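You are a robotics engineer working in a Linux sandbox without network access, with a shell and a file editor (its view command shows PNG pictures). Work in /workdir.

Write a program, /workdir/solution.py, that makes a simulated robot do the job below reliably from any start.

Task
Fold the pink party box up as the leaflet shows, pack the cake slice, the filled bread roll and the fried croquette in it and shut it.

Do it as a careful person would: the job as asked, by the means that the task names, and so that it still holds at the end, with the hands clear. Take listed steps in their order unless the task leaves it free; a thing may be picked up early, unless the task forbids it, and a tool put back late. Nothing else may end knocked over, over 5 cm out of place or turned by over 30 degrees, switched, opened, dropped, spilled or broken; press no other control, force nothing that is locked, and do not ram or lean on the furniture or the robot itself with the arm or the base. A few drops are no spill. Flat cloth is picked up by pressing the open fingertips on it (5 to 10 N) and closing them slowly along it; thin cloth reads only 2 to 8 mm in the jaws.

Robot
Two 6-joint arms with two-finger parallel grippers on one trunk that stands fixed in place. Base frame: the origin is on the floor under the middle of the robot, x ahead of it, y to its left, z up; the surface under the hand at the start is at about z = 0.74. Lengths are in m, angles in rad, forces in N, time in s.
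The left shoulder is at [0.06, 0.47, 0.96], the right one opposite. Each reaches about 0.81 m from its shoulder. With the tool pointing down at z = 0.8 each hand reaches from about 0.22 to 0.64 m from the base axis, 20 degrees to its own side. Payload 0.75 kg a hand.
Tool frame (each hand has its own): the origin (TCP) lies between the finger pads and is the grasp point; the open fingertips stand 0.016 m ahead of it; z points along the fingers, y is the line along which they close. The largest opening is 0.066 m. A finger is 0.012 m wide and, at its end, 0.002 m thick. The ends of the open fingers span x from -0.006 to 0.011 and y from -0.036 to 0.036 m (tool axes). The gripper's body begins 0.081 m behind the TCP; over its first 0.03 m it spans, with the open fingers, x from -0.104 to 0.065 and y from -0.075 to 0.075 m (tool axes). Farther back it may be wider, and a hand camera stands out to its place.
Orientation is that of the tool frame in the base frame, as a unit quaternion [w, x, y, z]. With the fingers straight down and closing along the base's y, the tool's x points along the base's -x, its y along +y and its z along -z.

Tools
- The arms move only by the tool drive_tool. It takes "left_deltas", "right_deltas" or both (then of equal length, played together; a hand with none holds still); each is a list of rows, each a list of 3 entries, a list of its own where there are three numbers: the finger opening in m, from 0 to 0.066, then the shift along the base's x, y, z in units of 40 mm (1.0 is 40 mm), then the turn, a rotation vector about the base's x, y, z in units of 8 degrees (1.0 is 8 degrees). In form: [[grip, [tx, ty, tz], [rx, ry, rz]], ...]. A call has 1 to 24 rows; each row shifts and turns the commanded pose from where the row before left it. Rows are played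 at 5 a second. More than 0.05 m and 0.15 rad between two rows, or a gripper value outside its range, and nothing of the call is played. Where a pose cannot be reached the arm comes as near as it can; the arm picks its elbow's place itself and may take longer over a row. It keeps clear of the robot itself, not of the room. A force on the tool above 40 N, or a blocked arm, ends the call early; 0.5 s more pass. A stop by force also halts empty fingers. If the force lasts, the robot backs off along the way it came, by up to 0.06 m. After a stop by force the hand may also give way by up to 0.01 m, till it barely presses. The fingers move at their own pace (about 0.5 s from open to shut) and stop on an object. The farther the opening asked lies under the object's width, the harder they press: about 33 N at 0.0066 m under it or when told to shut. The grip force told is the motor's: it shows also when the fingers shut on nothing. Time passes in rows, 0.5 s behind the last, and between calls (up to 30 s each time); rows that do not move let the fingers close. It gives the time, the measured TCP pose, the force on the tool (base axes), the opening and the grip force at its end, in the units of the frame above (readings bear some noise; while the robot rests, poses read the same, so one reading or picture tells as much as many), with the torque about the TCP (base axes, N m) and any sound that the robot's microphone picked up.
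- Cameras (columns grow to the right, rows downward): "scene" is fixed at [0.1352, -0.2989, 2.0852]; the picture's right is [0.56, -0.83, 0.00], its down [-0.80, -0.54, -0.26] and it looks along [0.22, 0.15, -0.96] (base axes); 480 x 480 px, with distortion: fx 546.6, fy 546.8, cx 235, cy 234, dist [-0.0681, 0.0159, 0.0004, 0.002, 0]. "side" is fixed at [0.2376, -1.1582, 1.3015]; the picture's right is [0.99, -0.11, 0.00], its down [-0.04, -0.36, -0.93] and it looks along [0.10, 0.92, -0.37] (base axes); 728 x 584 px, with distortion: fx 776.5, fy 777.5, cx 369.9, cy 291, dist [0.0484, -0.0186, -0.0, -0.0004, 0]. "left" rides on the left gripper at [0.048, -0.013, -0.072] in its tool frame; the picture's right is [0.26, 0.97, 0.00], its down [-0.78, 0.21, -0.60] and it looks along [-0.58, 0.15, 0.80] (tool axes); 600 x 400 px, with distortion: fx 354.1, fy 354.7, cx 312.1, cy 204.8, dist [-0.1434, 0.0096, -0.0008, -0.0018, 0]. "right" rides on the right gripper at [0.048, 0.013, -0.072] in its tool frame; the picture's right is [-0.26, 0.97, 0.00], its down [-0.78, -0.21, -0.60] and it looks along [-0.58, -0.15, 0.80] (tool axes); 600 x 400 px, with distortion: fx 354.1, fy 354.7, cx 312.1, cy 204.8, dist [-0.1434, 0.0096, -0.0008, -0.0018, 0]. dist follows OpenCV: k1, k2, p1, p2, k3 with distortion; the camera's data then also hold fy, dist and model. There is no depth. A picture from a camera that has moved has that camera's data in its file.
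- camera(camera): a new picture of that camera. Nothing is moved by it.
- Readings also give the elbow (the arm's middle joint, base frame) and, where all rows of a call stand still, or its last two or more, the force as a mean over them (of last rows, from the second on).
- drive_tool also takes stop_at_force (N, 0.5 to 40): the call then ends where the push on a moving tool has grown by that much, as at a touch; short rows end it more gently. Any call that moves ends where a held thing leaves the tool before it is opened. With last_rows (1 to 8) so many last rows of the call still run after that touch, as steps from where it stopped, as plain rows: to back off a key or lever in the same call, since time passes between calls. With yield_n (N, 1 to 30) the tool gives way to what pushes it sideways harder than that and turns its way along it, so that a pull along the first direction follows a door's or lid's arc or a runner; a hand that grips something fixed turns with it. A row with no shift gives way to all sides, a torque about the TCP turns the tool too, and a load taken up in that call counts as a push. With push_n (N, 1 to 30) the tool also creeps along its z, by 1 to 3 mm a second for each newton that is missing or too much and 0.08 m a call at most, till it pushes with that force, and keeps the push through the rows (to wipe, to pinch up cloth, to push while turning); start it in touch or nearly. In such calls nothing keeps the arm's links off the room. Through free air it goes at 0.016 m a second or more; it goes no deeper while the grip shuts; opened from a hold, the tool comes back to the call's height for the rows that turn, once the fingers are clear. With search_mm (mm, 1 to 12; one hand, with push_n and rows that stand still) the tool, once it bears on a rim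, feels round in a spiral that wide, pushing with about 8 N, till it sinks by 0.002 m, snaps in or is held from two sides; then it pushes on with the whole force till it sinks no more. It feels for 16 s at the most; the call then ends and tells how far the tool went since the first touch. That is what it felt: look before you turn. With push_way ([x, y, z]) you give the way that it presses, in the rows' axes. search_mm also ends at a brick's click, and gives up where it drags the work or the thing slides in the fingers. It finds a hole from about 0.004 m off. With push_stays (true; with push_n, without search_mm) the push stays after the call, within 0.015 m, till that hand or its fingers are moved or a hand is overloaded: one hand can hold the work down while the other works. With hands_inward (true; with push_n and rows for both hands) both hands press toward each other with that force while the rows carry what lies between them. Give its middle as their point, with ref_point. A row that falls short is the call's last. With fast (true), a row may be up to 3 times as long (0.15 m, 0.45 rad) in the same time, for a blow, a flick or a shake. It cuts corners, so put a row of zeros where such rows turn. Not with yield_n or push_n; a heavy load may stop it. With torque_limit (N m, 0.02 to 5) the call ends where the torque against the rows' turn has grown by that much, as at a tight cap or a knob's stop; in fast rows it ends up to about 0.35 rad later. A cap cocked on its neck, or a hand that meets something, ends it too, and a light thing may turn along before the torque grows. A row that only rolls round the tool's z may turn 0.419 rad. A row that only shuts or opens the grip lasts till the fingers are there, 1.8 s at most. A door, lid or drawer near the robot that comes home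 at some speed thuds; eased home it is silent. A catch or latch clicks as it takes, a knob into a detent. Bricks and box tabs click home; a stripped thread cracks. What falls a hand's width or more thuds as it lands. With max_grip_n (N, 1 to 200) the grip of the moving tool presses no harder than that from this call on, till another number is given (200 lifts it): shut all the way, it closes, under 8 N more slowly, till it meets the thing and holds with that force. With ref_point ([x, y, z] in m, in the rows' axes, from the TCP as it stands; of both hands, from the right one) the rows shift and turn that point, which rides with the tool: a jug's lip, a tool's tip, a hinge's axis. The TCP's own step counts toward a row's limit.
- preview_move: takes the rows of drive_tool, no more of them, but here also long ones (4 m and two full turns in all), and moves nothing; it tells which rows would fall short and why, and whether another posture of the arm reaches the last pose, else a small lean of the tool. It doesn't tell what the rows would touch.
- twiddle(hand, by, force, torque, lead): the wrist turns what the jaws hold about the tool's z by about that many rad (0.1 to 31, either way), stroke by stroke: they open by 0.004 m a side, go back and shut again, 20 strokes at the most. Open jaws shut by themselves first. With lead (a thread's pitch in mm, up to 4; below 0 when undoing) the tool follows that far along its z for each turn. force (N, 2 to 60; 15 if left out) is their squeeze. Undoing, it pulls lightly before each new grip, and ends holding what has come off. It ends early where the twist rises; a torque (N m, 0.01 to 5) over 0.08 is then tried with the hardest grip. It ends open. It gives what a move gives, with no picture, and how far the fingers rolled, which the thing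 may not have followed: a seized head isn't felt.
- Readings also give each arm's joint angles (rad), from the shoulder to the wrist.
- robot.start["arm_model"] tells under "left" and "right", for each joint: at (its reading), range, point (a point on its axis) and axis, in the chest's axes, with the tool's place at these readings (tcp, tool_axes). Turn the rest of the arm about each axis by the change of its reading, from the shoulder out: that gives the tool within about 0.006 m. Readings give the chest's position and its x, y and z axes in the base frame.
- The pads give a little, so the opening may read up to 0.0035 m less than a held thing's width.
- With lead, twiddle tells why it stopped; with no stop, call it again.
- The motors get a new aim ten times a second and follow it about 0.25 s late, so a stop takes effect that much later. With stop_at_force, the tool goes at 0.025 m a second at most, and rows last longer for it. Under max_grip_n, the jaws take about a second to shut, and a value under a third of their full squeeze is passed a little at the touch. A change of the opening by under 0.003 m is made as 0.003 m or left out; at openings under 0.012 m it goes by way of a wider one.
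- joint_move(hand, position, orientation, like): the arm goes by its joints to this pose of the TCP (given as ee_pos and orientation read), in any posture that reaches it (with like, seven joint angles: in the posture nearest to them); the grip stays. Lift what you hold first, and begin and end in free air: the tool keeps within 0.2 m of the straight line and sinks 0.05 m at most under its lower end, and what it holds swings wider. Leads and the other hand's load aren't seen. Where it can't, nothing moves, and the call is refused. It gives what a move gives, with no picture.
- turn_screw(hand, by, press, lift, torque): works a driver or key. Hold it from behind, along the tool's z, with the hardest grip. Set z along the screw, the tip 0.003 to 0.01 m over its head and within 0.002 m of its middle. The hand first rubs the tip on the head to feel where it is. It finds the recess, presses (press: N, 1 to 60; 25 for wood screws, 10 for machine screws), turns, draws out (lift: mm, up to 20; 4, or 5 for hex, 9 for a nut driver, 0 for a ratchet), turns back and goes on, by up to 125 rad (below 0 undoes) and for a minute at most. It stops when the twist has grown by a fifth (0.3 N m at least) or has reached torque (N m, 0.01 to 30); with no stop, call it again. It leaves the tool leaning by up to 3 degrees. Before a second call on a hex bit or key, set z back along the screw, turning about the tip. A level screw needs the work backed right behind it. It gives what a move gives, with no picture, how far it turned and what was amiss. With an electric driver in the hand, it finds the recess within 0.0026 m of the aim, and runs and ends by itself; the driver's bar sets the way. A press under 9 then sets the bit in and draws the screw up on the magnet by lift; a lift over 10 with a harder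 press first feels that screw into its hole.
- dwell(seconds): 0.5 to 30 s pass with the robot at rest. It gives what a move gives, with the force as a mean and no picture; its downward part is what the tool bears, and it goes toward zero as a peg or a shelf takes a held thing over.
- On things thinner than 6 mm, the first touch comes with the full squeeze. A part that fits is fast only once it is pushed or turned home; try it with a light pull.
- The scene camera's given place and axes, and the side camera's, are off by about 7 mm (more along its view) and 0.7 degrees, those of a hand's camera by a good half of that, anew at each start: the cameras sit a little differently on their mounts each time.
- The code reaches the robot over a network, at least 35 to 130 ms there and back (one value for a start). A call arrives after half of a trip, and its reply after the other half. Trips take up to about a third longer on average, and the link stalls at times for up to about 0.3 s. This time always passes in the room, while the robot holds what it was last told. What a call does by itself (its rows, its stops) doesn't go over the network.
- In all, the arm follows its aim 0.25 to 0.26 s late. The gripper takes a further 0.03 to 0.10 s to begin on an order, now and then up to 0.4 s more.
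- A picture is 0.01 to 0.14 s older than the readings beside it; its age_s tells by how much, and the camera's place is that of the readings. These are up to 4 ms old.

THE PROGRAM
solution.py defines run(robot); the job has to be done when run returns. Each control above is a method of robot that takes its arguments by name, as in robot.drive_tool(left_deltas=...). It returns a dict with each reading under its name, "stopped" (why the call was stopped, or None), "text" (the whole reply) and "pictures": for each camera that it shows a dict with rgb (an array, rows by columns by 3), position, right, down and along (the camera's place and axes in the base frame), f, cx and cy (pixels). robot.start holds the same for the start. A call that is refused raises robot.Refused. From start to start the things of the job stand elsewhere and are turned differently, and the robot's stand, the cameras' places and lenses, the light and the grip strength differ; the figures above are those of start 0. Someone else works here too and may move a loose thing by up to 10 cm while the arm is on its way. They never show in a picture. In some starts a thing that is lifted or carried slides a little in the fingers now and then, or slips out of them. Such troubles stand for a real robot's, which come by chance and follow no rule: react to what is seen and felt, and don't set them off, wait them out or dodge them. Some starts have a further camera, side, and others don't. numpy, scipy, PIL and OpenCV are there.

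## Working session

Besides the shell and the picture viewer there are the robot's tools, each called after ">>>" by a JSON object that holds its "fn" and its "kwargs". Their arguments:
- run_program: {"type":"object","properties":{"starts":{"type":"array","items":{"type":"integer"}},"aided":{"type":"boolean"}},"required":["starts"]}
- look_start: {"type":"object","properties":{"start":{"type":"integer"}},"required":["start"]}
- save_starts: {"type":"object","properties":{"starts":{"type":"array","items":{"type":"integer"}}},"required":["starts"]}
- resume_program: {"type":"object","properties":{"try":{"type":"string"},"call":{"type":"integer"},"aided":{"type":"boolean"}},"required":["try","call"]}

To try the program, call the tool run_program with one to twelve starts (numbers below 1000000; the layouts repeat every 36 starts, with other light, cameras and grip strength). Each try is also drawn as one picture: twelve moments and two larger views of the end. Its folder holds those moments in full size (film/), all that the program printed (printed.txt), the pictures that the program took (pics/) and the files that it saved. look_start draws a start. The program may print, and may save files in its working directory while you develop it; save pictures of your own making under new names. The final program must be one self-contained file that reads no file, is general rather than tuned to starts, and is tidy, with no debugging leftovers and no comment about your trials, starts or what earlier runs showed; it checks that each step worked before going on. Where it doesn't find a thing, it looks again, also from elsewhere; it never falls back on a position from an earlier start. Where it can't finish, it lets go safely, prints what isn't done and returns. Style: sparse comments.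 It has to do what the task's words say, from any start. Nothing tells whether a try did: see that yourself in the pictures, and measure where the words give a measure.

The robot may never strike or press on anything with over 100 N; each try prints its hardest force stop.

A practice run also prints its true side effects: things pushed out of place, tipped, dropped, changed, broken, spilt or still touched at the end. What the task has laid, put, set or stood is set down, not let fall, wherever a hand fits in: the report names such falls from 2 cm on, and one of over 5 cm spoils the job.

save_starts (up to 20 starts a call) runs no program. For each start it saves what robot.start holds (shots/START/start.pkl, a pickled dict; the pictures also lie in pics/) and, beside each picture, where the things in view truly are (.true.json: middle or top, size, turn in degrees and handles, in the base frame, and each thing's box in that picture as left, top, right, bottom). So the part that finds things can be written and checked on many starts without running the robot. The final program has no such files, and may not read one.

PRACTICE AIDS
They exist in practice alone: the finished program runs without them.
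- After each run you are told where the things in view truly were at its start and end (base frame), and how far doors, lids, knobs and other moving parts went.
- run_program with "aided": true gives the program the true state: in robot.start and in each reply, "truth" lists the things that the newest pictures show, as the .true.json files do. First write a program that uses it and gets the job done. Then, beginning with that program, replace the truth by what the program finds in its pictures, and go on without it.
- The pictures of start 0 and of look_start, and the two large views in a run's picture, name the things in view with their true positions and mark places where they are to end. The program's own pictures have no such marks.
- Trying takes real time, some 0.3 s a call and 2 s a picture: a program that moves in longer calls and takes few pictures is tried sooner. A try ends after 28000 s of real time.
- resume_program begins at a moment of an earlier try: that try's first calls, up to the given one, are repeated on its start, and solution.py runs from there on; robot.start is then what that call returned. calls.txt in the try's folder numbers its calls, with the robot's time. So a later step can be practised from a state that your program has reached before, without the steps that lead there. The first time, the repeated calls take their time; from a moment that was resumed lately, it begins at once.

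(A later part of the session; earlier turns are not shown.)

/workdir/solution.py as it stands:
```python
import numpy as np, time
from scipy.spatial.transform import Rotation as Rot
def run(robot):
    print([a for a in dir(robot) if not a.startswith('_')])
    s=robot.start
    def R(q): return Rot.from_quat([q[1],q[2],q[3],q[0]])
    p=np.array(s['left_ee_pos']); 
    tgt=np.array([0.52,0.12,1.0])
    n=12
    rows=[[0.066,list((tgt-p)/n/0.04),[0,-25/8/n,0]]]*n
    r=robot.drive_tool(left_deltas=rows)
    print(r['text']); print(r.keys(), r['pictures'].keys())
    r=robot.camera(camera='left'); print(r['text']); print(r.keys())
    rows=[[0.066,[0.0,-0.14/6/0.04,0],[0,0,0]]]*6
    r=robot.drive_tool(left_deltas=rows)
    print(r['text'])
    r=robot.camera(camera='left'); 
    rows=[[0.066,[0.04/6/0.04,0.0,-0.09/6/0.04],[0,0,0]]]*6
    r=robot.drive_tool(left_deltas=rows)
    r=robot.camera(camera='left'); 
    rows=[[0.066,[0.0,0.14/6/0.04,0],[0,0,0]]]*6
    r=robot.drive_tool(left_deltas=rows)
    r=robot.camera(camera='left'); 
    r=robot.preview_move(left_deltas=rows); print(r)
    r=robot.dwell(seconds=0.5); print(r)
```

```bash
cd /workdir; ls -R runs/003_start0; cat runs/003_start0/calls.txt; cut -c1-900 runs/003_start0/printed.txt
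```

```text
runs/003_start0:
calls.txt
film
film.png
pics
printed.txt
solution.py

runs/003_start0/film:
00_0s.png
01_0s.png
02_0s.png
03_6s.png
04_6s.png
05_6s.png
06_6s.png
07_6s.png
08_6s.png
09_9s.png
10_9s.png
11_9s.png

runs/003_start0/pics:
000_left.json
000_left.png
000_right.json
000_right.png
000_scene.json
000_scene.png
000_side.json
000_side.png
002_left.json
002_left.png
004_left.json
004_left.png
007_left.json
007_left.png
009_left.json
009_left.png
1 3.1 s drive_tool
2 3.1 s camera
3 4.5 s drive_tool
4 4.6 s camera
5 6.4 s drive_tool
6 6.4 s camera
7 8.2 s drive_tool
8 8.3 s camera
9 8.4 s preview_move
10 9.4 s dwell
['Refused', 'start']
time: 3.1
left_ee_pos: [0.516, 0.1191, 1.0007]
left_orientation: [0.205, 0.003, 0.979, 0.007]
left_wrist_force: [1.4, -1.6, 1.8]
left_moment: [0.0, 0.09, 0.1]
left_grip_width: 0.0661
left_grip_force: 0.2
left_joint angles: [0.754, 0.588, 0.0, 0.96, -0.298, 1.304, 0.784]
left_elbow: [0.217, 0.3218, 1.1771]
right_ee_pos: [0.3427, -0.3181, 0.9853]
right_orientation: [-0.009, -0.003, 1.0, -0.005]
right_wrist_force: [0.4, -0.2, -0.6]
right_moment: [0.01, -0.09, 0.01]
right_grip_width: 0.0661
right_grip_force: 0.0
right_joint angles: [0.494, -0.08, 0.0, 1.915, 0.0, 1.328, 0.489]
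right_elbow: [0.091, -0.4531, 1.2639]
left joints allow a turn about the tool's z of: [3.84, -2.269]
chest position: [-0.0, 0.0, 0.9599]
chest axes: [[1.0, 0.0, 0.0], [0.0, 1.0, 0.0], [0.0, 0.0, 1.0]]
dict_keys(['stopped', 'text', 'time', 'left_ee_pos', 'left_orientation', 'left_wrist_force', 'left_moment', 'left_grip_width', 'left_grip_force', 'left_joint angles', 'left_elbow', 'right_ee_pos', 'right_orientation', 'right_wrist_force', 'right_moment', 'right_grip_width', 'right_grip_force', 'right_joint angles', 'right_elbow', "left joints allow a turn about the tool's z of", 'chest position', 'chest axes', 'truth', 'pictures']) dict_keys([])
taken
dict_keys(['stopped', 'text', 'taken', 'truth', 'pictures'])
time: 4.5
left_ee_pos: [0.5174, 0.0536, 0.9978]
left_orientation: [0.206, 0.003, 0.978, 0.008]
left_wrist_force: [-3.4, 4.5, 0.1]
left_moment: [-0.1, -0.02, 0.03]
left_grip_width: 0.0661
left_grip_force: 0.1
left_joint angles: [0.84, 0.974, 0.0, 0.253, -0.314, 1.637, 0.766]
left_elbow: [0.248, 0.261, 1.0788]
left hand out of reach, approached as far as the arm can: row 4 (row 4: the arm is stretched; short by 0.023 m and 0.0 rad)
right_ee_pos: [0.3427, -0.3182, 0.9853]
right_orientation: [-0.009, -0.003, 1.0, -0.005]
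right_wrist_force: [-0.3, 0.4, -0.4]
right_moment: [0.01, -0.07, -0.01]
right_grip_width: 0.0661
right_grip_force: 0.0
right_joint angles: [0.494, -0.08, 0.0, 1.915, 0.0, 1.328, 0.489]
right_elbow: [0.091, -0.4531, 1.2639]
left joints allow a turn about the tool's z of: [3.84, -2.269]
chest position: [-0.0, 0.0, 0.9599]
chest axes: [[1.0, 0.0, 0.0], [0.0, 1.0, 0.0], [0.0, 0.0, 1.0]]
{'stopped': None, 'text': 'every row is in reach', 'every row is in reach': '', 'truth': [{'name': 'pink party box', 'centre': [0.442, 0.023, 0.741], 'size': [0.163, 0.133, 0.003], 'yaw': 6.0, 'tilt': 0, 'foot_top_z': [0.74, 0.743]}, {'name': 'cake slice', 'centre': [0.299, -0.232, 0.754], 'size': [0.054, 0.042, 0.028], 'yaw': -64.0, 'tilt': 0, 'foot_top_z': [0.74, 0.768]}, {'name': 'pink party box inside', 'top': [0.442, 0.025, 0.743], 'size': [0.136, 0.096], 'yaw': 6.0}, {'name': 'filled bread roll', 'centre': [0.508, -0.228, 0.754], 'size': [0.051, 0.051, 0.028], 'yaw': -114.0, 'tilt': 0, 'foot_top_z': [0.74, 0.768]}, {'name': 'fried croquette', 'centre': [0.609, -0.286, 0.75], 'size': [0.058, 0.024, 0.021], 'yaw': 136.0, 'tilt': 0, 'foot_top_z': [0.74, 0.761]}, {'name': 'pink party box right lid wing', 'centre': [0.519, 0.222, 0.741], 'handles': [[0.539, 0.239, 0.741]], 'moves': 'tur
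{'stopped': None, 'text': 'time: 9.4\nleft_ee_pos: [0.555, 0.1925, 0.8982]\nleft_orientation: [0.199, 0.004, 0.98, 0.011]\nleft_wrist_force: [7.4, -5.7, -1.4]\nleft_mean force: [8.74, -6.32, -1.24]\nleft_moment: [0.11, 0.07, 0.1]\nleft_grip_width: 0.0661\nleft_grip_force: 0.0\nleft_joint angles: [0.593, 0.597, 0.0, 1.286, -0.29, 0.953, 0.716]\nleft_elbow: [0.241, 0.348, 1.1749]\nright_ee_pos: [0.3427, -0.3181, 0.9854]\nright_orientation: [-0.01, -0.003, 1.0, -0.005]\nright_wrist_force: [-1.1, 1.6, -0.7]\nright_mean force: [0.01, 0.09, -0.48]\nright_moment: [-0.01, -0.04, -0.01]\nright_grip_width: 0.0661\nright_grip_force: 0.0\nright_joint angles: [0.494, -0.08, 0.0, 1.915, 0.0, 1.328, 0.489]\nright_elbow: [0.091, -0.4531, 1.2639]\nchest position: [-0.0, 0.0, 0.9599]\nchest axes: [[1.0, 0.0, 0.0], [0.0, 1.0, 0.0], [0.0, 0.0, 1.0]]', 'time': 9.4, 'left_ee_pos': [0.555, 0.1925, 0.8982], 'le
```

```bash
cd /workdir; cat > rect.py <<'E'
import json,sys,numpy as np,cv2
def load(p):
    c=json.load(open(p+'.json')); c['rgb']=cv2.imread(p+'.png'); return c
def proj(c,P):
    R=np.array([c['right'],c['down'],c['along']]); q=(P-np.array(c['position']))@R.T
    x=q[...,0]/q[...,2]; y=q[...,1]/q[...,2]; k1,k2,p1,p2,k3=c['dist']; r=x*x+y*y
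    s=1+k1*r+k2*r*r
    return np.stack([c['f']*(x*s+2*p1*x*y+p2*(r+2*x*x))+c['cx'], c['fy']*(y*s+p1*(r+2*y*y)+2*p2*x*y)+c['cy']],-1)
E
python3 - <<'E'
from rect import *
ims=[cv2.rotate(cv2.imread(f'runs/003_start0/pics/{n}_left.png'),cv2.ROTATE_180) for n in ['002','004','007','009']]
cv2.imwrite('v/a.png',cv2.resize(np.vstack([np.hstack(ims[:2]),np.hstack(ims[2:])]),None,fx=1.6,fy=1.6,interpolation=cv2.INTER_CUBIC))
E
```

```text
(no output)
```

View /workdir/v/a.png

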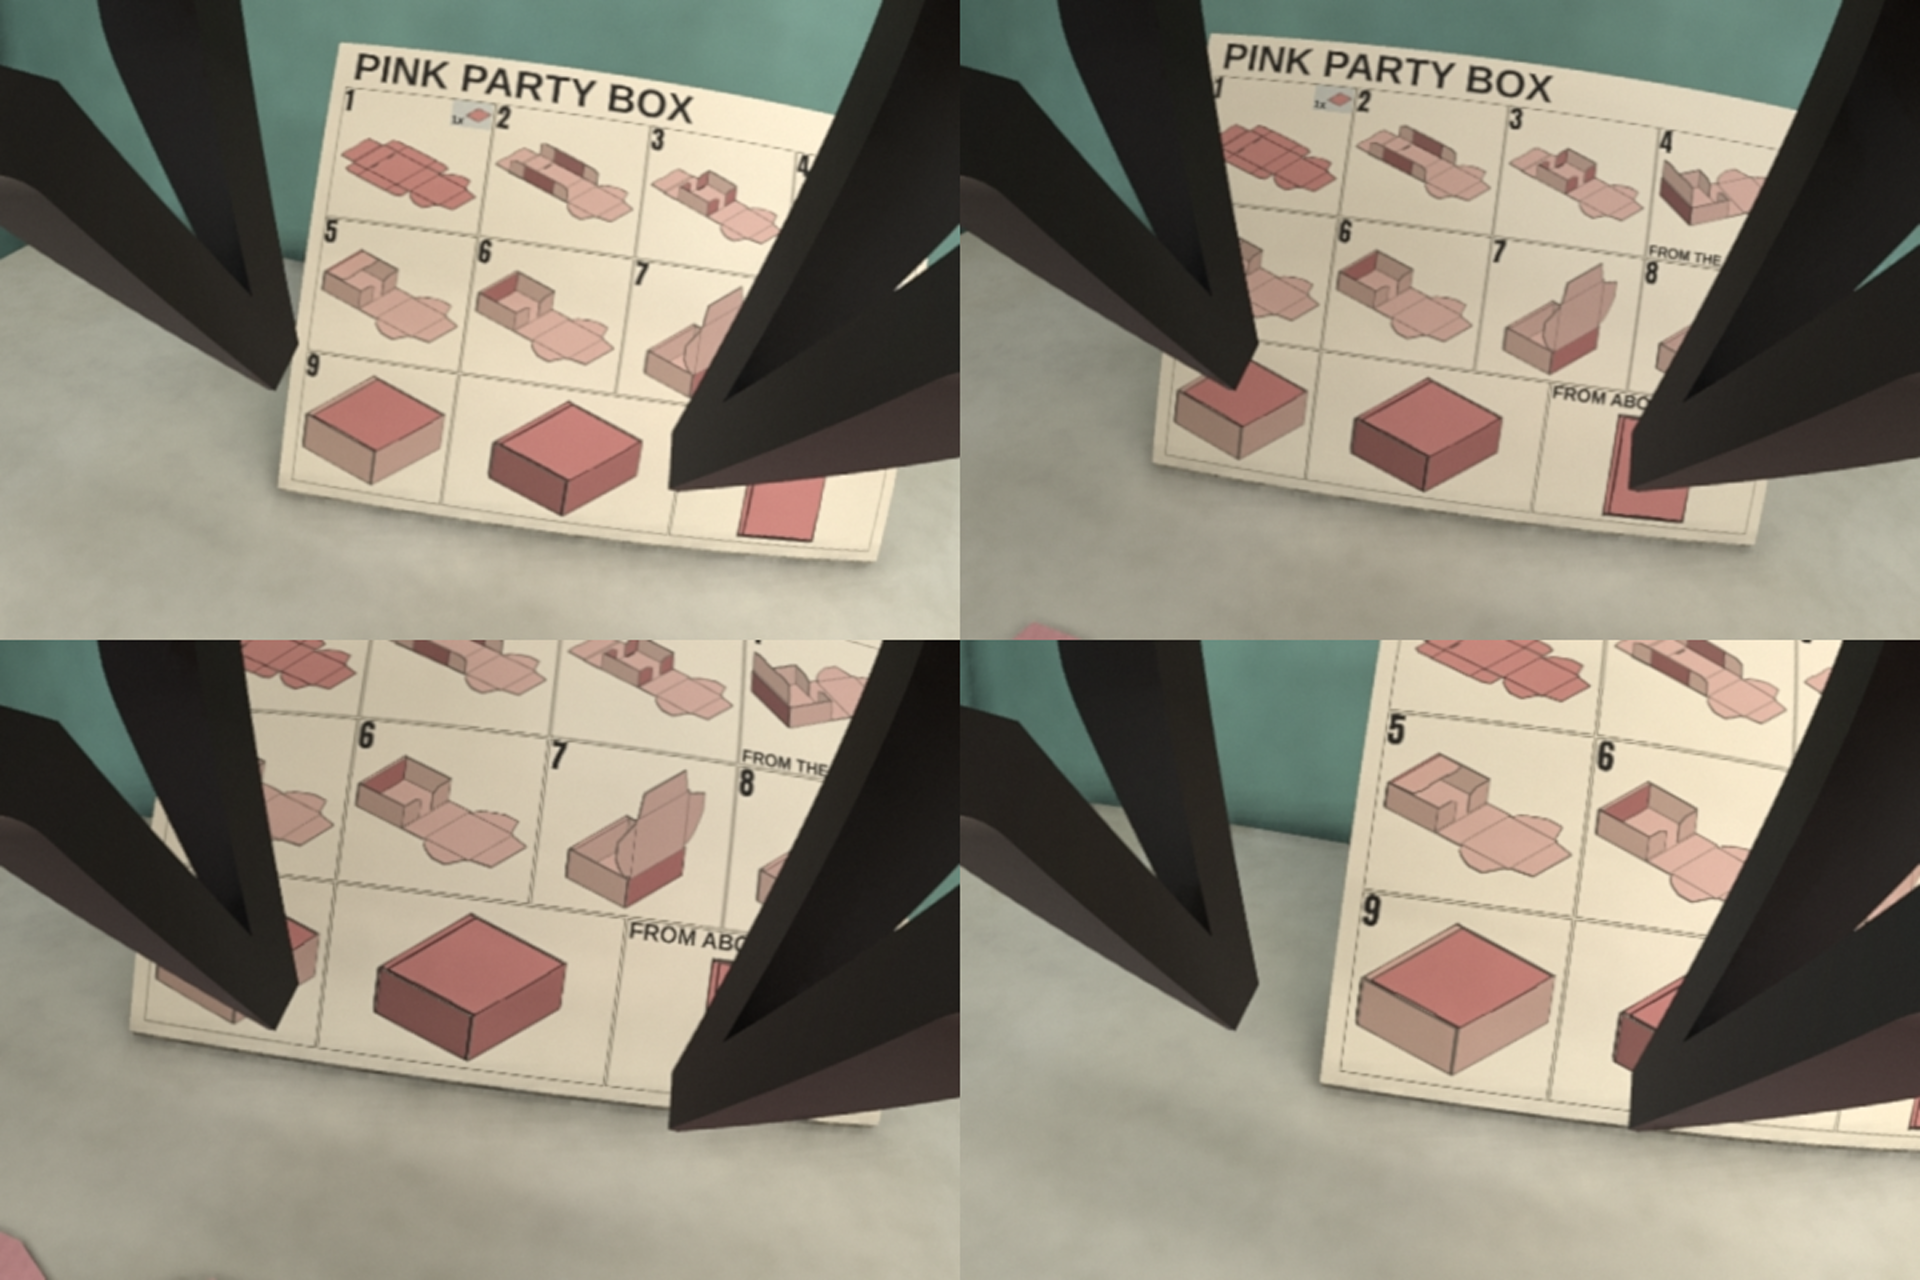

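```bash
cd /workdir; mkdir -p dev; cat > dev/x0.py <<'E'
import numpy as np, time, cv2, pickle
from scipy.spatial.transform import Rotation as Rot, Slerp
np.set_printoptions(precision=1,suppress=True,linewidth=160)
D=np.pi/180
def unit(v): v=np.asarray(v,float); return v/np.linalg.norm(v)
def q2R(q): return Rot.from_quat([q[1],q[2],q[3],q[0]]).as_matrix()
def rot(axis,deg): return Rot.from_rotvec(unit(axis)*deg*D).as_matrix()
def frame(z,y):
    z=unit(z); y=np.asarray(y,float); y=unit(y-z*(y@z)); return np.column_stack([np.cross(y,z),y,z])
X,Y,Z=np.eye(3)
class Bot:
    def __init__(s,robot):
        s.robot=robot; s.r=robot.start; s.T={}; s.n=0
        s.p={};s.R={};s.g={}
        for h in('left','right'): s.sync(h); s.g[h]=s.r[h+'_grip_width'] if s.r[h+'_grip_width']>0.004 else 0.0; s.g[h]=min(s.g[h],0.066)
        s.note(s.r)
    def sync(s,h): s.p[h]=np.array(s.r[h+'_ee_pos']); s.R[h]=q2R(s.r[h+'_orientation'])
    def note(s,r):
        s.cur={t['name'].replace('pink party box ','').replace('pink party ',''):t for t in r.get('truth',[])}
        s.T.update(s.cur)
    def pic(s,c):
        r=s.robot.camera(camera=c); s.n+=1; s.note(r); return r['pictures'][c]
    def ang(s):
        ab=lambda n:''.join(w[0] for w in n.split()) if n!='lid' else 'lid'
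        b=s.T['box']
        return ' '.join(f"{ab(n)}={t['now']:.0f}" for n,t in sorted(s.cur.items()) if 'now' in t and abs(t['now'])>0.6)+f" box={b['centre']},{b['yaw']},t{b['tilt']}"
    def rows(s,h,way,n):
        out=[];p,R,g=s.p[h],s.R[h],s.g[h]
        for (p1,R1,g1),k in zip(way,n):
            dp=(p1-p)/k; dr=Rot.from_matrix(R1@R.T).as_rotvec()/k
            for i in range(k): out.append([float(g+(g1-g)*(i+1)/k),list(dp/0.04),list(dr/(8*D))])
            p,R,g=p1,R1,g1
        return out
    def go(s,left=None,right=None,v=0.03,w=7,hold=0,tag='',**kw):
        ways={}
        for h,way in(('left',left),('right',right)):
            if way is None: continue
            if isinstance(way,tuple): way=[way]
            o=[];g=s.g[h];R=s.R[h]
            for a in way:
                R=a[1] if len(a)>1 and a[1] is not None else R; g=a[2] if len(a)>2 else g
                o.append((np.array(a[0],float),R,g))
            ways[h]=o
        m=max(len(w_) for w_ in ways.values())
        for h in ways: ways[h]+= [ways[h][-1]]*(m-len(ways[h]))
        n=[1]*m
        for h,way in ways.items():
            p,R=s.p[h],s.R[h]
            for i,(p1,R1,g) in enumerate(way):
                n[i]=max(n[i],int(np.ceil(np.linalg.norm(p1-p)/v-1e-6)),int(np.ceil(Rot.from_matrix(R1@R.T).magnitude()/(w*D)-1e-6))); p,R=p1,R1
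        rows={h:s.rows(h,way,n)+[[way[-1][2],[0,0,0],[0,0,0]]]*hold for h,way in ways.items()}
        N=len(next(iter(rows.values())))
        for i in range(0,N,24):
            s.r=s.robot.drive_tool(**{h+'_deltas':r[i:i+24] for h,r in rows.items()},**kw); s.n+=1
            if s.r['stopped']: break
        s.note(s.r)
        extra=[l for l in s.r['text'].split('\n') if not l.startswith(('time','left_','right_','chest','left joints','right joints'))]
        msg=f"#{s.n} {tag} "
        for h,way in ways.items():
            s.p[h],s.R[h],s.g[h]=way[-1]
            P=np.array(s.r[h+'_ee_pos']); e=Rot.from_matrix(q2R(s.r[h+'_orientation'])@s.R[h].T).as_rotvec()/D
            msg+=f"{h[0]}: p={P*1000} e={(P-s.p[h])*1000} r={e} F={np.array(s.r[h+'_wrist_force'])} g={s.r[h+'_grip_width']*1000:.1f} "
            if s.r['stopped'] or any('out of reach' in l for l in extra) or 'push_n' in kw: s.sync(h)
        print(msg,'|',s.ang(),*extra)
        return s.r
def boxframe(b):
    t=b.T['box']; c=np.array(t['centre']); c[2]=0.74; R=rot(Z,t['yaw'])
    return (lambda x,y,z:c+R@np.array([x,y,z])/1000),R
def tip(P,R,y=0.0): return P-R@np.array([0.0,y,0.016])
E
cat > dev/e1.py <<'E'
def run(robot):
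    b=Bot(robot); B,Rb=boxframe(b)
    RL=rot(X,-35)@frame(-Z,Y)
    b.go(left=(tip(B(0,40,60),RL),RL,0.0),hold=2)
    b.go(left=(tip(B(0,40,20),RL),),v=0.01,hold=2)
    b.pic('left'); b.pic('side')
    for z in (12,8,4,0,-4,-8,-12,-16):
        b.go(left=(tip(B(0,40,z),RL),),v=0.004,hold=2,tag=f'z{z}')
    b.pic('left'); b.pic('side')
    RR=frame(-Z,Y)
    b.go(right=(tip(B(0,-200,100),RR),RR,0.0),hold=2)
    b.go(right=(tip(B(0,-200,20),RR),),v=0.01,hold=2)
    for z in (12,8,4,0,-4,-8):
        b.go(right=(tip(B(0,-200,z),RR),),v=0.004,hold=2,tag=f'z{z}')
    b.pic('right'); b.pic('side')
    b.go(right=(tip(B(0,-200,-2),RR),),v=0.004,hold=2)
    for y in (-194,-188,-184,-180,-176):
        b.go(right=(tip(B(0,y,-2),RR),),v=0.004,hold=2,tag=f'y{y}')
    b.pic('right'); b.pic('side')
    for z in (4,10,16,24,32):
        b.go(right=(tip(B(0,-176+z*z/240,z),RR),),v=0.004,hold=2,tag=f'z{z}')
    b.pic('right'); b.pic('side')
E
cat dev/x0.py dev/e1.py > solution.py
```

```text
(no output)
```

>>> {"fn": "run_program", "kwargs": {"starts": [0], "aided": true}}

```text
start 0: the program ran to its end; ended at 42 s after 39 calls; force stops 0; side effects: cajita is still touched; cajita inner is still touched; picture: runs/004_start0/film.png
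truly, at the start (base frame, m): pink party box middle [0.442, 0.023, 0.741], turned 6.0 degrees; cake slice middle [0.299, -0.232, 0.754], turned -64.0 degrees; pink party box inside top [0.442, 0.025, 0.743], turned 6.0 degrees; filled bread roll middle [0.508, -0.228, 0.754], turned -114.0 degrees; fried croquette middle [0.609, -0.286, 0.75], turned 136.0 degrees; pink party box left side middle [0.332, 0.012, 0.741], turned to -0.0 degrees (shut 90.0, open 0.0); pink party box inner wall middle [0.459, -0.136, 0.741], turned to -0.0 degrees (shut 90.0, open 0.0); pink party box left front ear middle [0.342, -0.08, 0.741], turned to -0.0 degrees (shut 90.0, open 0.0); pink party box left back ear middle [0.322, 0.104, 0.741], turned to 0.0 degrees (shut 90.0, open 0.0); pink party box wall top middle [0.455, -0.104, 0.741], turned to -0.0 degrees (shut 90.0, open 0.0); pink party box front wall middle [0.452, -0.072, 0.741], turned to -0.0 degrees (shut 90.0, open 0.0); pink party box back wall middle [0.432, 0.119, 0.741], turned to -0.0 degrees (shut 90.0, open 0.0); pink party box left lid wing middle [0.324, 0.201, 0.741], turned to 0.0 degrees (shut 90.0, open 0.0); pink party box lid middle [0.422, 0.209, 0.741], turned to -0.0 degrees (shut 90.0, open 0.0); pink party box right side middle [0.552, 0.035, 0.741], turned to -0.0 degrees (shut 90.0, open 0.0); pink party box right front ear middle [0.562, -0.057, 0.741], turned to -0.0 degrees (shut 90.0, open 0.0)
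truly, at the end (base frame, m): pink party box middle [0.445, 0.019, 0.741], turned 6.0 degrees; cake slice middle [0.299, -0.232, 0.754], turned -64.0 degrees; pink party box inside top [0.445, 0.021, 0.743], turned 6.0 degrees; filled bread roll middle [0.508, -0.228, 0.754], turned -114.0 degrees; fried croquette middle [0.609, -0.286, 0.75], turned 136.0 degrees; pink party box inner wall middle [0.461, -0.14, 0.75], turned to 2.5 degrees (shut 90.0, open 0.0); pink party box back wall middle [0.436, 0.115, 0.741], turned to 0.0 degrees (shut 90.0, open 0.0); pink party box wall top middle [0.458, -0.108, 0.746], turned to 2.8 degrees (shut 90.0, open 0.0); pink party box front wall middle [0.455, -0.076, 0.743], turned to 3.6 degrees (shut 90.0, open 0.0); pink party box right back ear middle [0.546, 0.122, 0.742], turned to 0.0 degrees (shut 90.0, open 0.0); pink party box left back ear middle [0.326, 0.1, 0.742], turned to 0.0 degrees (shut 90.0, open 0.0); pink party box right side middle [0.555, 0.03, 0.742], turned to 0.0 degrees (shut 90.0, open 0.0); pink party box left side middle [0.335, 0.008, 0.742], turned to 0.0 degrees (shut 90.0, open 0.0); pink party box lid middle [0.427, 0.205, 0.742], turned to -0.0 degrees (shut 90.0, open 0.0); pink party box left front ear middle [0.344, -0.084, 0.742], turned to 0.0 degrees (shut 90.0, open 0.0); pink party box right front ear middle [0.564, -0.062, 0.742], turned to 0.0 degrees (shut 90.0, open 0.0)
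truly, parts that move: pink party box left side turns from 90 (shut) to 0 (open) degrees: -0 at the start, -0 to -0 on the way, 0 at the end; pink party box inner wall turns from 90 (shut) to 0 (open) degrees: -0 at the start, -0 to 2.5 on the way, 2.5 at the end; pink party box left front ear turns from 90 (shut) to 0 (open) degrees: -0 at the start, -0 to -0 on the way, 0 at the end; pink party box left back ear turns from 90 (shut) to 0 (open) degrees: 0 at the start, 0 to 0 on the way, 0 at the end; pink party box wall top turns from 90 (shut) to 0 (open) degrees: -0 at the start, -0 to 2.8 on the way, 2.8 at the end; pink party box front wall turns from 90 (shut) to 0 (open) degrees: -0 at the start, -0 to 3.6 on the way, 3.6 at the end; pink party box back wall turns from 90 (shut) to 0 (open) degrees: -0 at the start, -0 to -0 on the way, 0 at the end; pink party box left lid wing turns from 90 (shut) to 0 (open) degrees: 0 at the start, 0 to 0 on the way, 0 at the end
 462.5 -177.2  778.1] e=[-0.4 -1.3  2.1] r=[ 0.5 -0.6 -0.2] F=[0.7 0.8 2.6] g=0.0  |  box=[0.445, 0.02, 0.741],6.0,t0
#17 z12 r: p=[ 461.7 -177.8  768.5] e=[-1.2 -1.9  0.5] r=[ 0.2 -0.5 -0.2] F=[-1.8 -1.7  2. ] g=0.0  |  box=[0.445, 0.02, 0.741],6.0,t0
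#18 z8 r: p=[ 461.9 -177.5  765.4] e=[-1.  -1.6  1.4] r=[ 0.2 -0.5 -0.2] F=[ 0.2 -1.1  2.2] g=0.0  |  box=[0.445, 0.02, 0.741],6.0,t0
#19 z4 r: p=[ 461.9 -177.5  760.5] e=[-1.  -1.6  0.5] r=[ 0.2 -0.5 -0.2] F=[-1.4 -0.7  3.5] g=0.0  |  box=[0.445, 0.02, 0.741],6.0,t0
#20 z0 r: p=[ 461.2 -177.9  756.6] e=[-1.7 -2.   0.6] r=[ 0.1 -0.2 -0.2] F=[-3.1 -2.9  4.5] g=0.0  |  box=[0.445, 0.02, 0.741],6.0,t0
#21 z-4 r: p=[ 461.3 -177.9  756.5] e=[-1.6 -2.   4.5] r=[ 0.1 -0.3 -0.2] F=[-3.7 -3.9 11.6] g=0.0  |  box=[0.445, 0.02, 0.741],6.0,t0
#22 z-8 r: p=[ 461.4 -177.9  756.5] e=[-1.5 -2.   8.5] r=[ 0.1 -0.3 -0.2] F=[-6.3 -4.6 15.2] g=0.0  |  box=[0.445, 0.02, 0.741],6.0,t0
#25  r: p=[ 461.3 -177.9  756.5] e=[-1.6 -2.   2.5] r=[ 0.1 -0.3 -0.2] F=[-5.1 -3.6  9.7] g=0.0  |  box=[0.445, 0.02, 0.741],6.0,t0
#26 y-194 r: p=[ 461.3 -177.8  756.4] e=[-1.  -7.9  2.4] r=[-0.3  0.1 -0.3] F=[-9.6 -8.8 11. ] g=0.0  |  box=[0.445, 0.019, 0.741],6.0,t0
#27 y-188 r: p=[ 462.  -176.8  756.4] e=[  0.3 -12.8   2.4] r=[-0.8  0.3 -0.5] F=[-10.2 -10.9  12.1] g=0.0  |  box=[0.445, 0.019, 0.741],6.0,t0
#28 y-184 r: p=[ 462.9 -175.2  756.4] e=[  1.7 -15.2   2.4] r=[-0.9  0.3 -0.6] F=[-10.3 -11.9  12.1] g=0.0  |  box=[0.445, 0.019, 0.741],6.0,t0
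#29 y-180 r: p=[ 464.1 -171.5  756.4] e=[  3.3 -15.5   2.4] r=[-0.8  0.1 -0.8] F=[ -8.9 -11.6   9.8] g=0.0  |  box=[0.445, 0.019, 0.741],6.0,t0
#30 y-176 r: p=[ 464.3 -170.8  756.4] e=[  3.9 -18.8   2.4] r=[-1.   0.2 -1. ] F=[ -9.3 -13.5  11. ] g=0.0  |  box=[0.445, 0.019, 0.741],6.0,t0
#33 z4 r: p=[ 464.3 -170.8  756.5] e=[  3.9 -18.8  -3.5] r=[-1.1  0.3 -1. ] F=[ -7.1 -11.1   5.6] g=0.0  |  box=[0.445, 0.019, 0.741],6.0,t0
#34 z10 r: p=[ 464.5 -170.7  758.1] e=[  4.1 -19.1  -7.9] r=[-1.3  0.6 -1. ] F=[-4.3 -9.4  1.5] g=0.0  |  box=[0.445, 0.019, 0.741],6.0,t0
#35 z16 r: p=[ 464.2 -170.5  759. ] e=[  3.9 -19.5 -13. ] r=[-1.5  0.7 -1.1] F=[-1.  -5.4 -1.9] g=0.0  | fw=1 box=[0.445, 0.019, 0.741],6.0,t0
#36 z24 r: p=[ 462.8 -170.3  761.8] e=[  2.7 -20.7 -18.2] r=[-1.8  1.1 -1. ] F=[ 3.6 -3.  -4. ] g=0.0  | fw=2 iw=1 wt=1 box=[0.445, 0.019, 0.741],6.0,t0
#37 z32 r: p=[ 462.6 -169.3  769.5] e=[  2.6 -21.5 -18.5] r=[-1.9  1.1 -1. ] F=[ 1.8 -5.2 -4.2] g=0.0  | fw=4 iw=2 wt=3 box=[0.445, 0.019, 0.741],6.0,t0
```

```bash
cd /workdir; cat $(ls -d runs/* | tail -1)/printed.txt
```

```text
#1  l: p=[436.1  74.8 819.5] e=[-1.7  2.8  6.4] r=[-0.6  0.2  0.3] F=[-0.6  0.5  2.6] g=0.0  |  box=[0.442, 0.023, 0.741],6.0,t0
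#2  l: p=[435.9  75.4 779.6] e=[-1.9  3.4  6.5] r=[-0.7  0.2  0.7] F=[0.4 0.4 2.8] g=0.0  |  box=[0.442, 0.023, 0.741],6.0,t0
#5 z12 l: p=[435.2  76.  771.2] e=[-2.6  4.   6.1] r=[-0.6  0.3  0.5] F=[-0.8  0.8  3. ] g=0.0  |  box=[0.442, 0.023, 0.741],6.0,t0
#6 z8 l: p=[434.3  76.3 765. ] e=[-3.5  4.3  3.9] r=[-0.5  0.4  0.6] F=[-1.7  2.3  3.1] g=0.0  |  box=[0.442, 0.023, 0.741],6.0,t0
#7 z4 l: p=[434.1  76.6 761.5] e=[-3.7  4.6  4.4] r=[-0.5  0.4  0.6] F=[-2.8  2.4  2.9] g=0.0  |  box=[0.442, 0.023, 0.741],6.0,t0
#8 z0 l: p=[433.6  76.8 756.9] e=[-4.2  4.8  3.8] r=[-0.4  0.6  0.5] F=[-3.5  2.7  3.4] g=0.0  |  box=[0.442, 0.023, 0.741],6.0,t0
#9 z-4 l: p=[434.3  76.4 753.8] e=[-3.5  4.4  4.7] r=[-0.7  0.3  0.5] F=[-2.2  2.1  2.4] g=0.0  |  box=[0.442, 0.023, 0.742],6.0,t0
#10 z-8 l: p=[434.6  75.4 753.4] e=[-3.2  3.4  8.3] r=[-1.   0.2  0.7] F=[-4.1  3.9  7.5] g=0.0  |  box=[0.442, 0.023, 0.741],6.0,t0
#11 z-12 l: p=[434.9  75.  753.2] e=[-2.9  3.  12.1] r=[-1.3  0.1  0.6] F=[-7.3  5.7 10.5] g=0.0  |  box=[0.443, 0.022, 0.741],6.0,t0
#12 z-16 l: p=[436.5  73.4 753.3] e=[-1.3  1.4 16.2] r=[-1.5 -0.   0.6] F=[-7.6  6.2 14.8] g=0.0  |  box=[0.444, 0.021, 0.741],6.0,t0
#15  r: p=[ 460.5 -178.1  854.4] e=[-2.4 -2.2 -1.6] r=[ 0.  -0.1 -0.2] F=[-2.4 -2.1  0.8] g=0.0  |  box=[0.444, 0.02, 0.741],6.0,t0
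#16  r: p=[ 462.5 -177.2  778.1] e=[-0.4 -1.3  2.1] r=[ 0.5 -0.6 -0.2] F=[0.7 0.8 2.6] g=0.0  |  box=[0.445, 0.02, 0.741],6.0,t0
#17 z12 r: p=[ 461.7 -177.8  768.5] e=[-1.2 -1.9  0.5] r=[ 0.2 -0.5 -0.2] F=[-1.8 -1.7  2. ] g=0.0  |  box=[0.445, 0.02, 0.741],6.0,t0
#18 z8 r: p=[ 461.9 -177.5  765.4] e=[-1.  -1.6  1.4] r=[ 0.2 -0.5 -0.2] F=[ 0.2 -1.1  2.2] g=0.0  |  box=[0.445, 0.02, 0.741],6.0,t0
#19 z4 r: p=[ 461.9 -177.5  760.5] e=[-1.  -1.6  0.5] r=[ 0.2 -0.5 -0.2] F=[-1.4 -0.7  3.5] g=0.0  |  box=[0.445, 0.02, 0.741],6.0,t0
#20 z0 r: p=[ 461.2 -177.9  756.6] e=[-1.7 -2.   0.6] r=[ 0.1 -0.2 -0.2] F=[-3.1 -2.9  4.5] g=0.0  |  box=[0.445, 0.02, 0.741],6.0,t0
#21 z-4 r: p=[ 461.3 -177.9  756.5] e=[-1.6 -2.   4.5] r=[ 0.1 -0.3 -0.2] F=[-3.7 -3.9 11.6] g=0.0  |  box=[0.445, 0.02, 0.741],6.0,t0
#22 z-8 r: p=[ 461.4 -177.9  756.5] e=[-1.5 -2.   8.5] r=[ 0.1 -0.3 -0.2] F=[-6.3 -4.6 15.2] g=0.0  |  box=[0.445, 0.02, 0.741],6.0,t0
#25  r: p=[ 461.3 -177.9  756.5] e=[-1.6 -2.   2.5] r=[ 0.1 -0.3 -0.2] F=[-5.1 -3.6  9.7] g=0.0  |  box=[0.445, 0.02, 0.741],6.0,t0
#26 y-194 r: p=[ 461.3 -177.8  756.4] e=[-1.  -7.9  2.4] r=[-0.3  0.1 -0.3] F=[-9.6 -8.8 11. ] g=0.0  |  box=[0.445, 0.019, 0.741],6.0,t0
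#27 y-188 r: p=[ 462.  -176.8  756.4] e=[  0.3 -12.8   2.4] r=[-0.8  0.3 -0.5] F=[-10.2 -10.9  12.1] g=0.0  |  box=[0.445, 0.019, 0.741],6.0,t0
#28 y-184 r: p=[ 462.9 -175.2  756.4] e=[  1.7 -15.2   2.4] r=[-0.9  0.3 -0.6] F=[-10.3 -11.9  12.1] g=0.0  |  box=[0.445, 0.019, 0.741],6.0,t0
#29 y-180 r: p=[ 464.1 -171.5  756.4] e=[  3.3 -15.5   2.4] r=[-0.8  0.1 -0.8] F=[ -8.9 -11.6   9.8] g=0.0  |  box=[0.445, 0.019, 0.741],6.0,t0
#30 y-176 r: p=[ 464.3 -170.8  756.4] e=[  3.9 -18.8   2.4] r=[-1.   0.2 -1. ] F=[ -9.3 -13.5  11. ] g=0.0  |  box=[0.445, 0.019, 0.741],6.0,t0
#33 z4 r: p=[ 464.3 -170.8  756.5] e=[  3.9 -18.8  -3.5] r=[-1.1  0.3 -1. ] F=[ -7.1 -11.1   5.6] g=0.0  |  box=[0.445, 0.019, 0.741],6.0,t0
#34 z10 r: p=[ 464.5 -170.7  758.1] e=[  4.1 -19.1  -7.9] r=[-1.3  0.6 -1. ] F=[-4.3 -9.4  1.5] g=0.0  |  box=[0.445, 0.019, 0.741],6.0,t0
#35 z16 r: p=[ 464.2 -170.5  759. ] e=[  3.9 -19.5 -13. ] r=[-1.5  0.7 -1.1] F=[-1.  -5.4 -1.9] g=0.0  | fw=1 box=[0.445, 0.019, 0.741],6.0,t0
#36 z24 r: p=[ 462.8 -170.3  761.8] e=[  2.7 -20.7 -18.2] r=[-1.8  1.1 -1. ] F=[ 3.6 -3.  -4. ] g=0.0  | fw=2 iw=1 wt=1 box=[0.445, 0.019, 0.741],6.0,t0
#37 z32 r: p=[ 462.6 -169.3  769.5] e=[  2.6 -21.5 -18.5] r=[-1.9  1.1 -1. ] F=[ 1.8 -5.2 -4.2] g=0.0  | fw=4 iw=2 wt=3 box=[0.445, 0.019, 0.741],6.0,t0
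```

```bash
cd /workdir; cat > mont.py <<'E'
import sys,glob,cv2,numpy as np,os
# usage: mont.py run cols scale name[:x0,y0,x1,y1] ...
run=sorted(glob.glob('runs/*'))[-1] if sys.argv[1]=='last' else glob.glob(f'runs/{sys.argv[1]}_*')[0]
cols=int(sys.argv[2]); W=int(sys.argv[3]); ims=[]
for a in sys.argv[4:]:
    n,_,c=a.partition(':')
    for f in sorted(glob.glob(f'{run}/pics/{n}.png') or glob.glob(f'{run}/{n}.png')):
        im=cv2.imread(f)
        if c: x0,y0,x1,y1=map(int,c.split(',')); im=im[y0:y1,x0:x1]
        im=cv2.resize(im,(W,int(W*im.shape[0]/im.shape[1])),interpolation=cv2.INTER_CUBIC if W>im.shape[1] else cv2.INTER_AREA)
        cv2.putText(im,os.path.basename(f)[:-4],(4,16),0,0.55,(0,255,255),2); ims.append(im)
rows=[]
for i in range(0,len(ims),cols):
    r=ims[i:i+cols]; H=max(x.shape[0] for x in r)
    r=[np.pad(x,((0,H-x.shape[0]),(0,0),(0,0))) for x in r]+[np.zeros((H,W,3),np.uint8)]*(cols-len(r))
    rows.append(np.hstack(r))
cv2.imwrite('v/a.png',np.vstack(rows))
E
ls runs/004_start0/pics/*.png | xargs -n1 basename | tr '\n' ' '; python3 mont.py last 2 750 013_left 023_right 038_right '039_side:250,150,600,450'
```

```text
000_left.png 000_right.png 000_scene.png 000_side.png 003_left.png 004_side.png 015_left.png 016_side.png 027_right.png 028_side.png 037_right.png 038_side.png 045_right.png 046_side.png Traceback (most recent call last):
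  File "/workdir/mont.py", line 17, in <module>
    cv2.imwrite('v/a.png',np.vstack(rows))
                          ~~~~~~~~~^^^^^^
    return _nx.concatenate(arrs, 0, dtype=dtype, casting=casting)
           ~~~~~~~~~~~~~~~^^^^^^^^^^^^^^^^^^^^^^^^^^^^^^^^^^^^^^^
ValueError: need at least one array to concatenate
```

View /workdir/v/a.png

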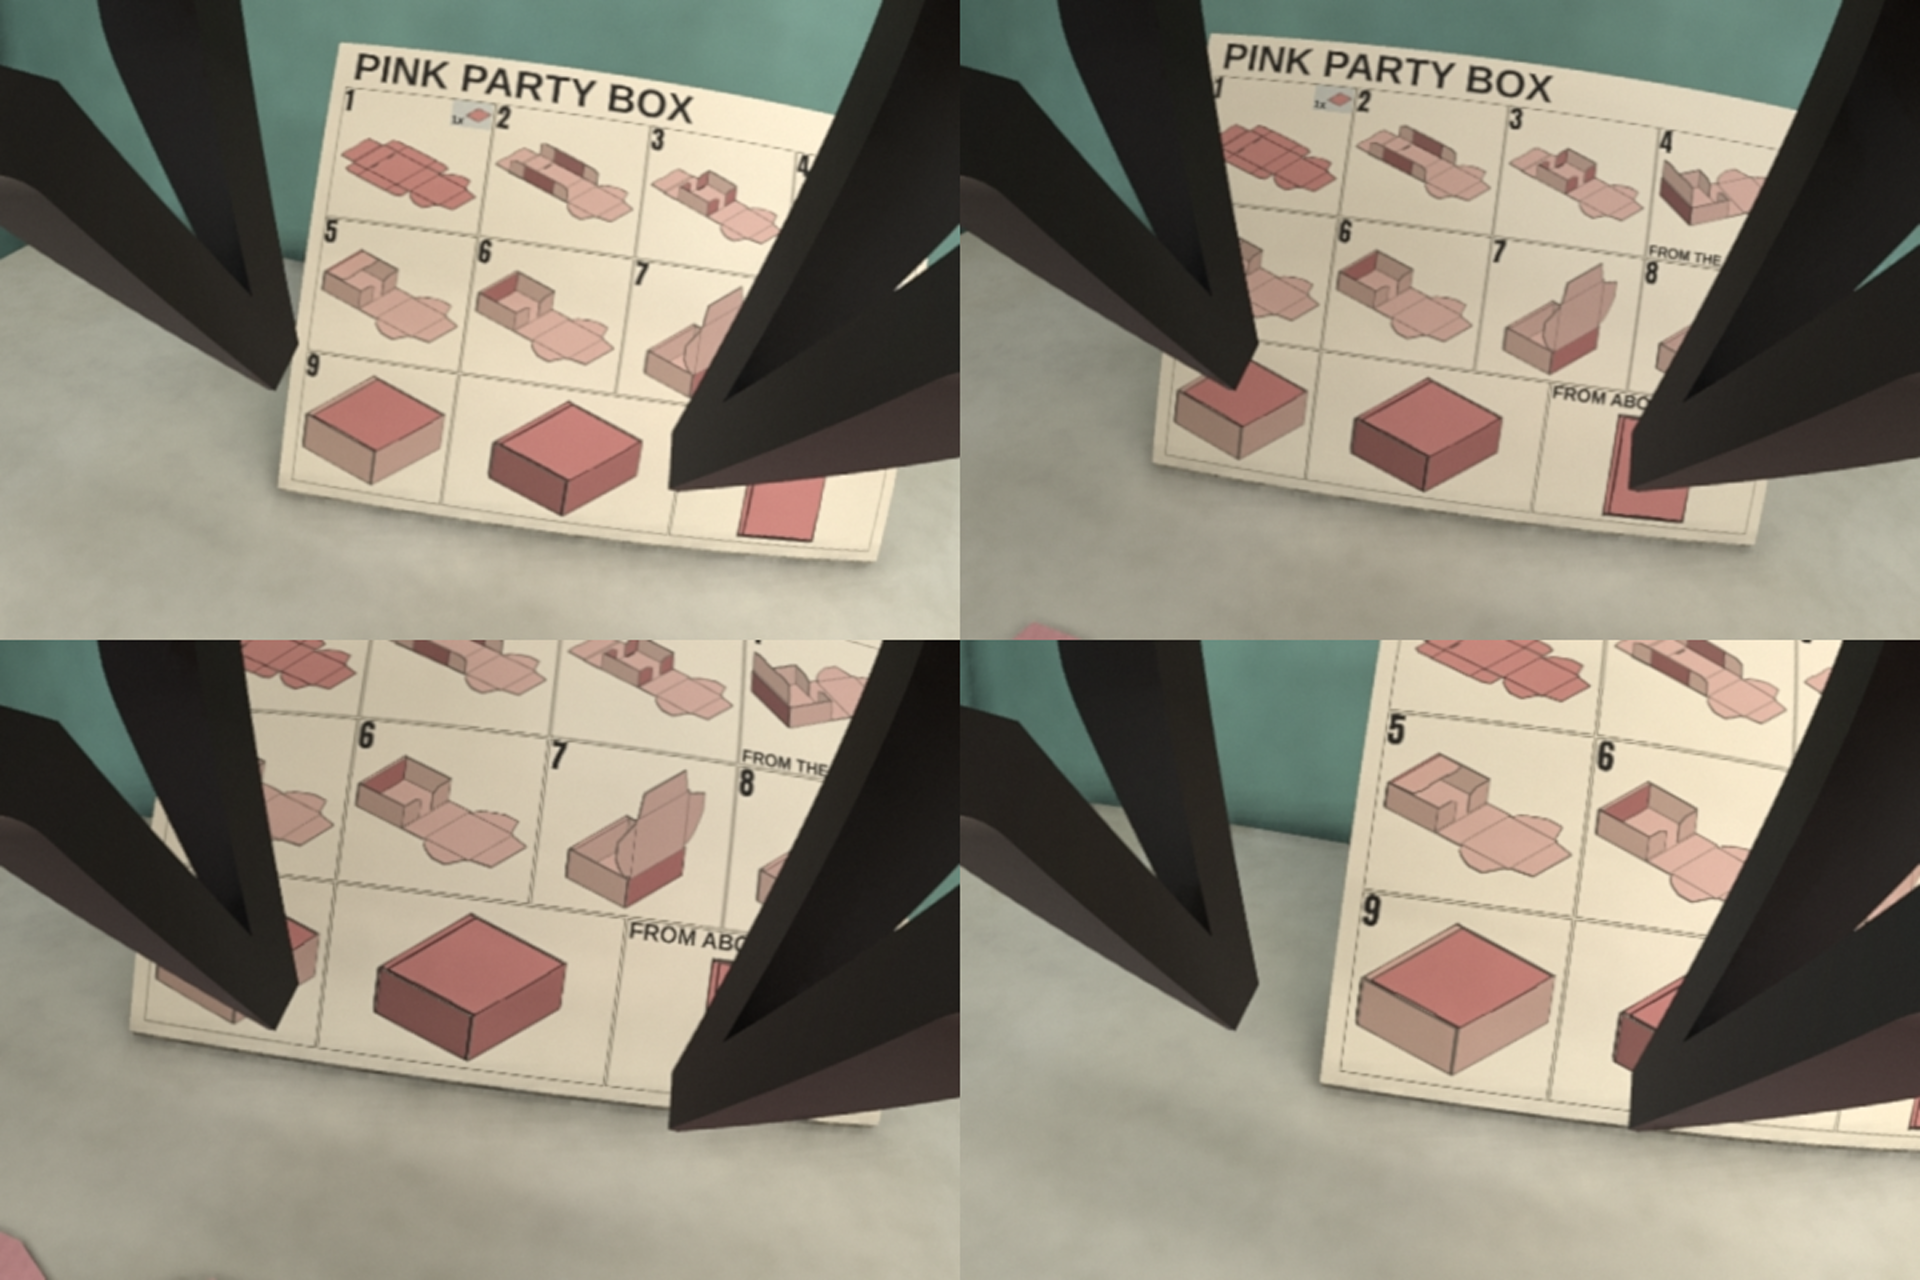

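```bash
cd /workdir; sed -i 's/^cols=/if os.path.exists("v\/a.png"): os.remove("v\/a.png")\ncols=/' mont.py; python3 mont.py last 2 650 015_left 045_right '028_side:250,150,600,450' '046_side:250,150,600,450'
```

```text
(no output)
```

View /workdir/v/a.png

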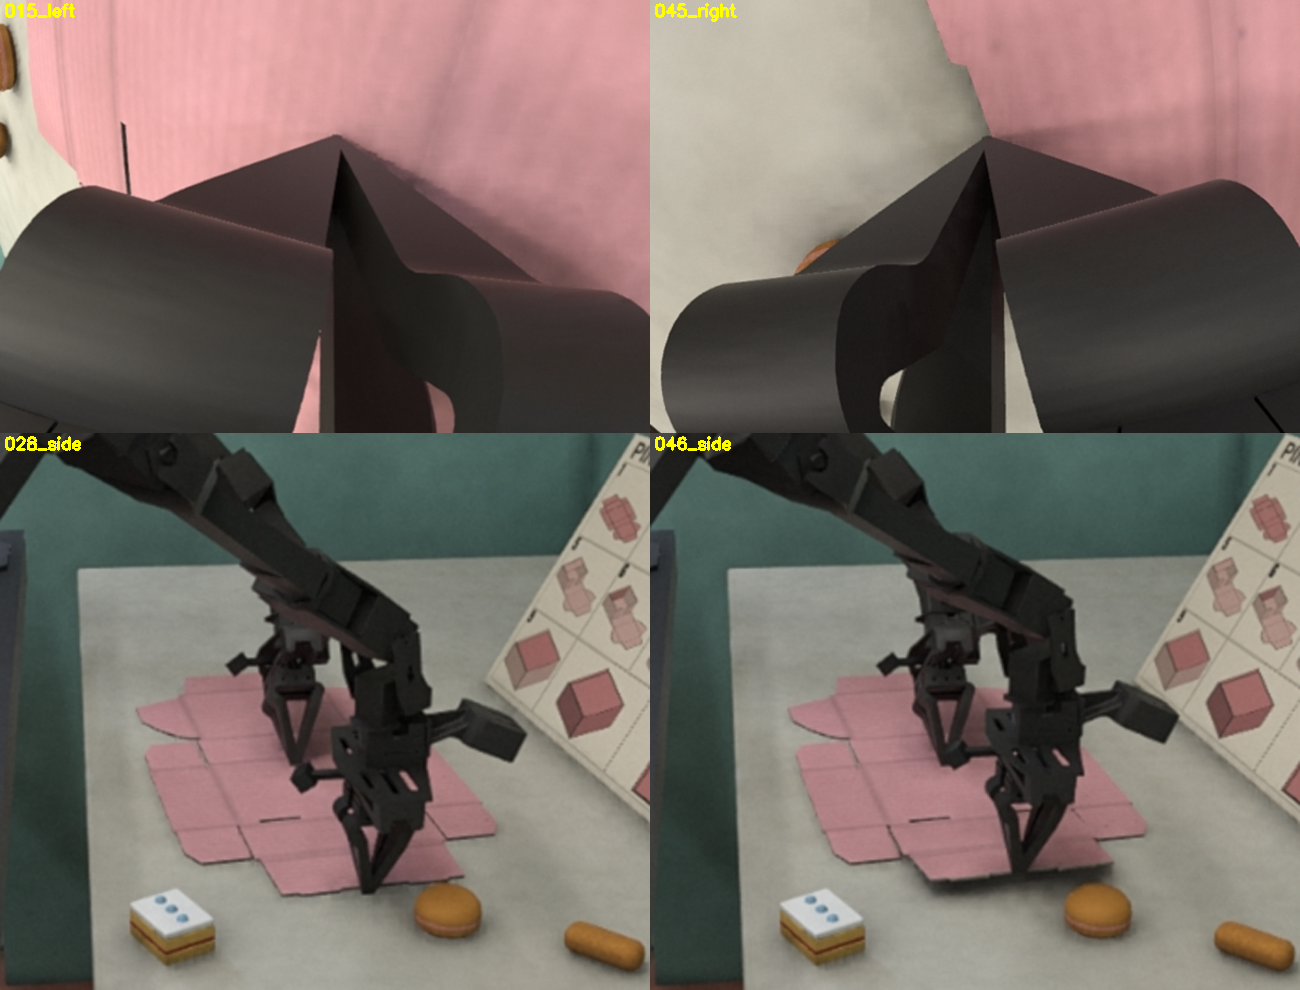

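```bash
cd /workdir; cat > dev/e2.py <<'E'
def run(robot):
    b=Bot(robot); B,Rb=boxframe(b)
    c=robot.start['pictures']['side']; a=c['along']
    P=c['position']+a*0.55-c['down']*(-0.085)
    z=c['down']
    R0=frame(z,a)
    print(P)
    b.go(right=(np.array([0.34,-0.5,1.0]),frame(-Z,Y)))
    for k,(ro,g) in enumerate([(0,0.066),(45,0.066),(90,0.066),(90,0.0),(0,0.0)]):
        R=rot(z,ro)@R0
        b.go(right=(P,R,g),hold=4); b.pic('side'); print(b.r['right_ee_pos'],b.r['right_orientation'])
    for (x,y,zz) in [(-60,60,110),(-60,200,130),(-10,130,110)]:
        R=Rb@rot(Y,20)@frame(-Z,Y)
        b.go(left=(B(x,y,zz),R,0.066),hold=2); b.pic('left')
    b.go(left=(B(-100,250,250),frame(-Z,Y)))
    b.go(right=(np.array([0.34,-0.5,1.0]),frame(-Z,Y),0.066))
    for (x,y,zz) in [(-60,-130,130),(-10,-130,110)]:
        R=Rb@rot(Y,20)@frame(-Z,Y)
        b.go(right=(B(x,y,zz),R,0.066),hold=2); b.pic('right')
E
cat dev/x0.py dev/e2.py > solution.py
```

```text
(no output)
```

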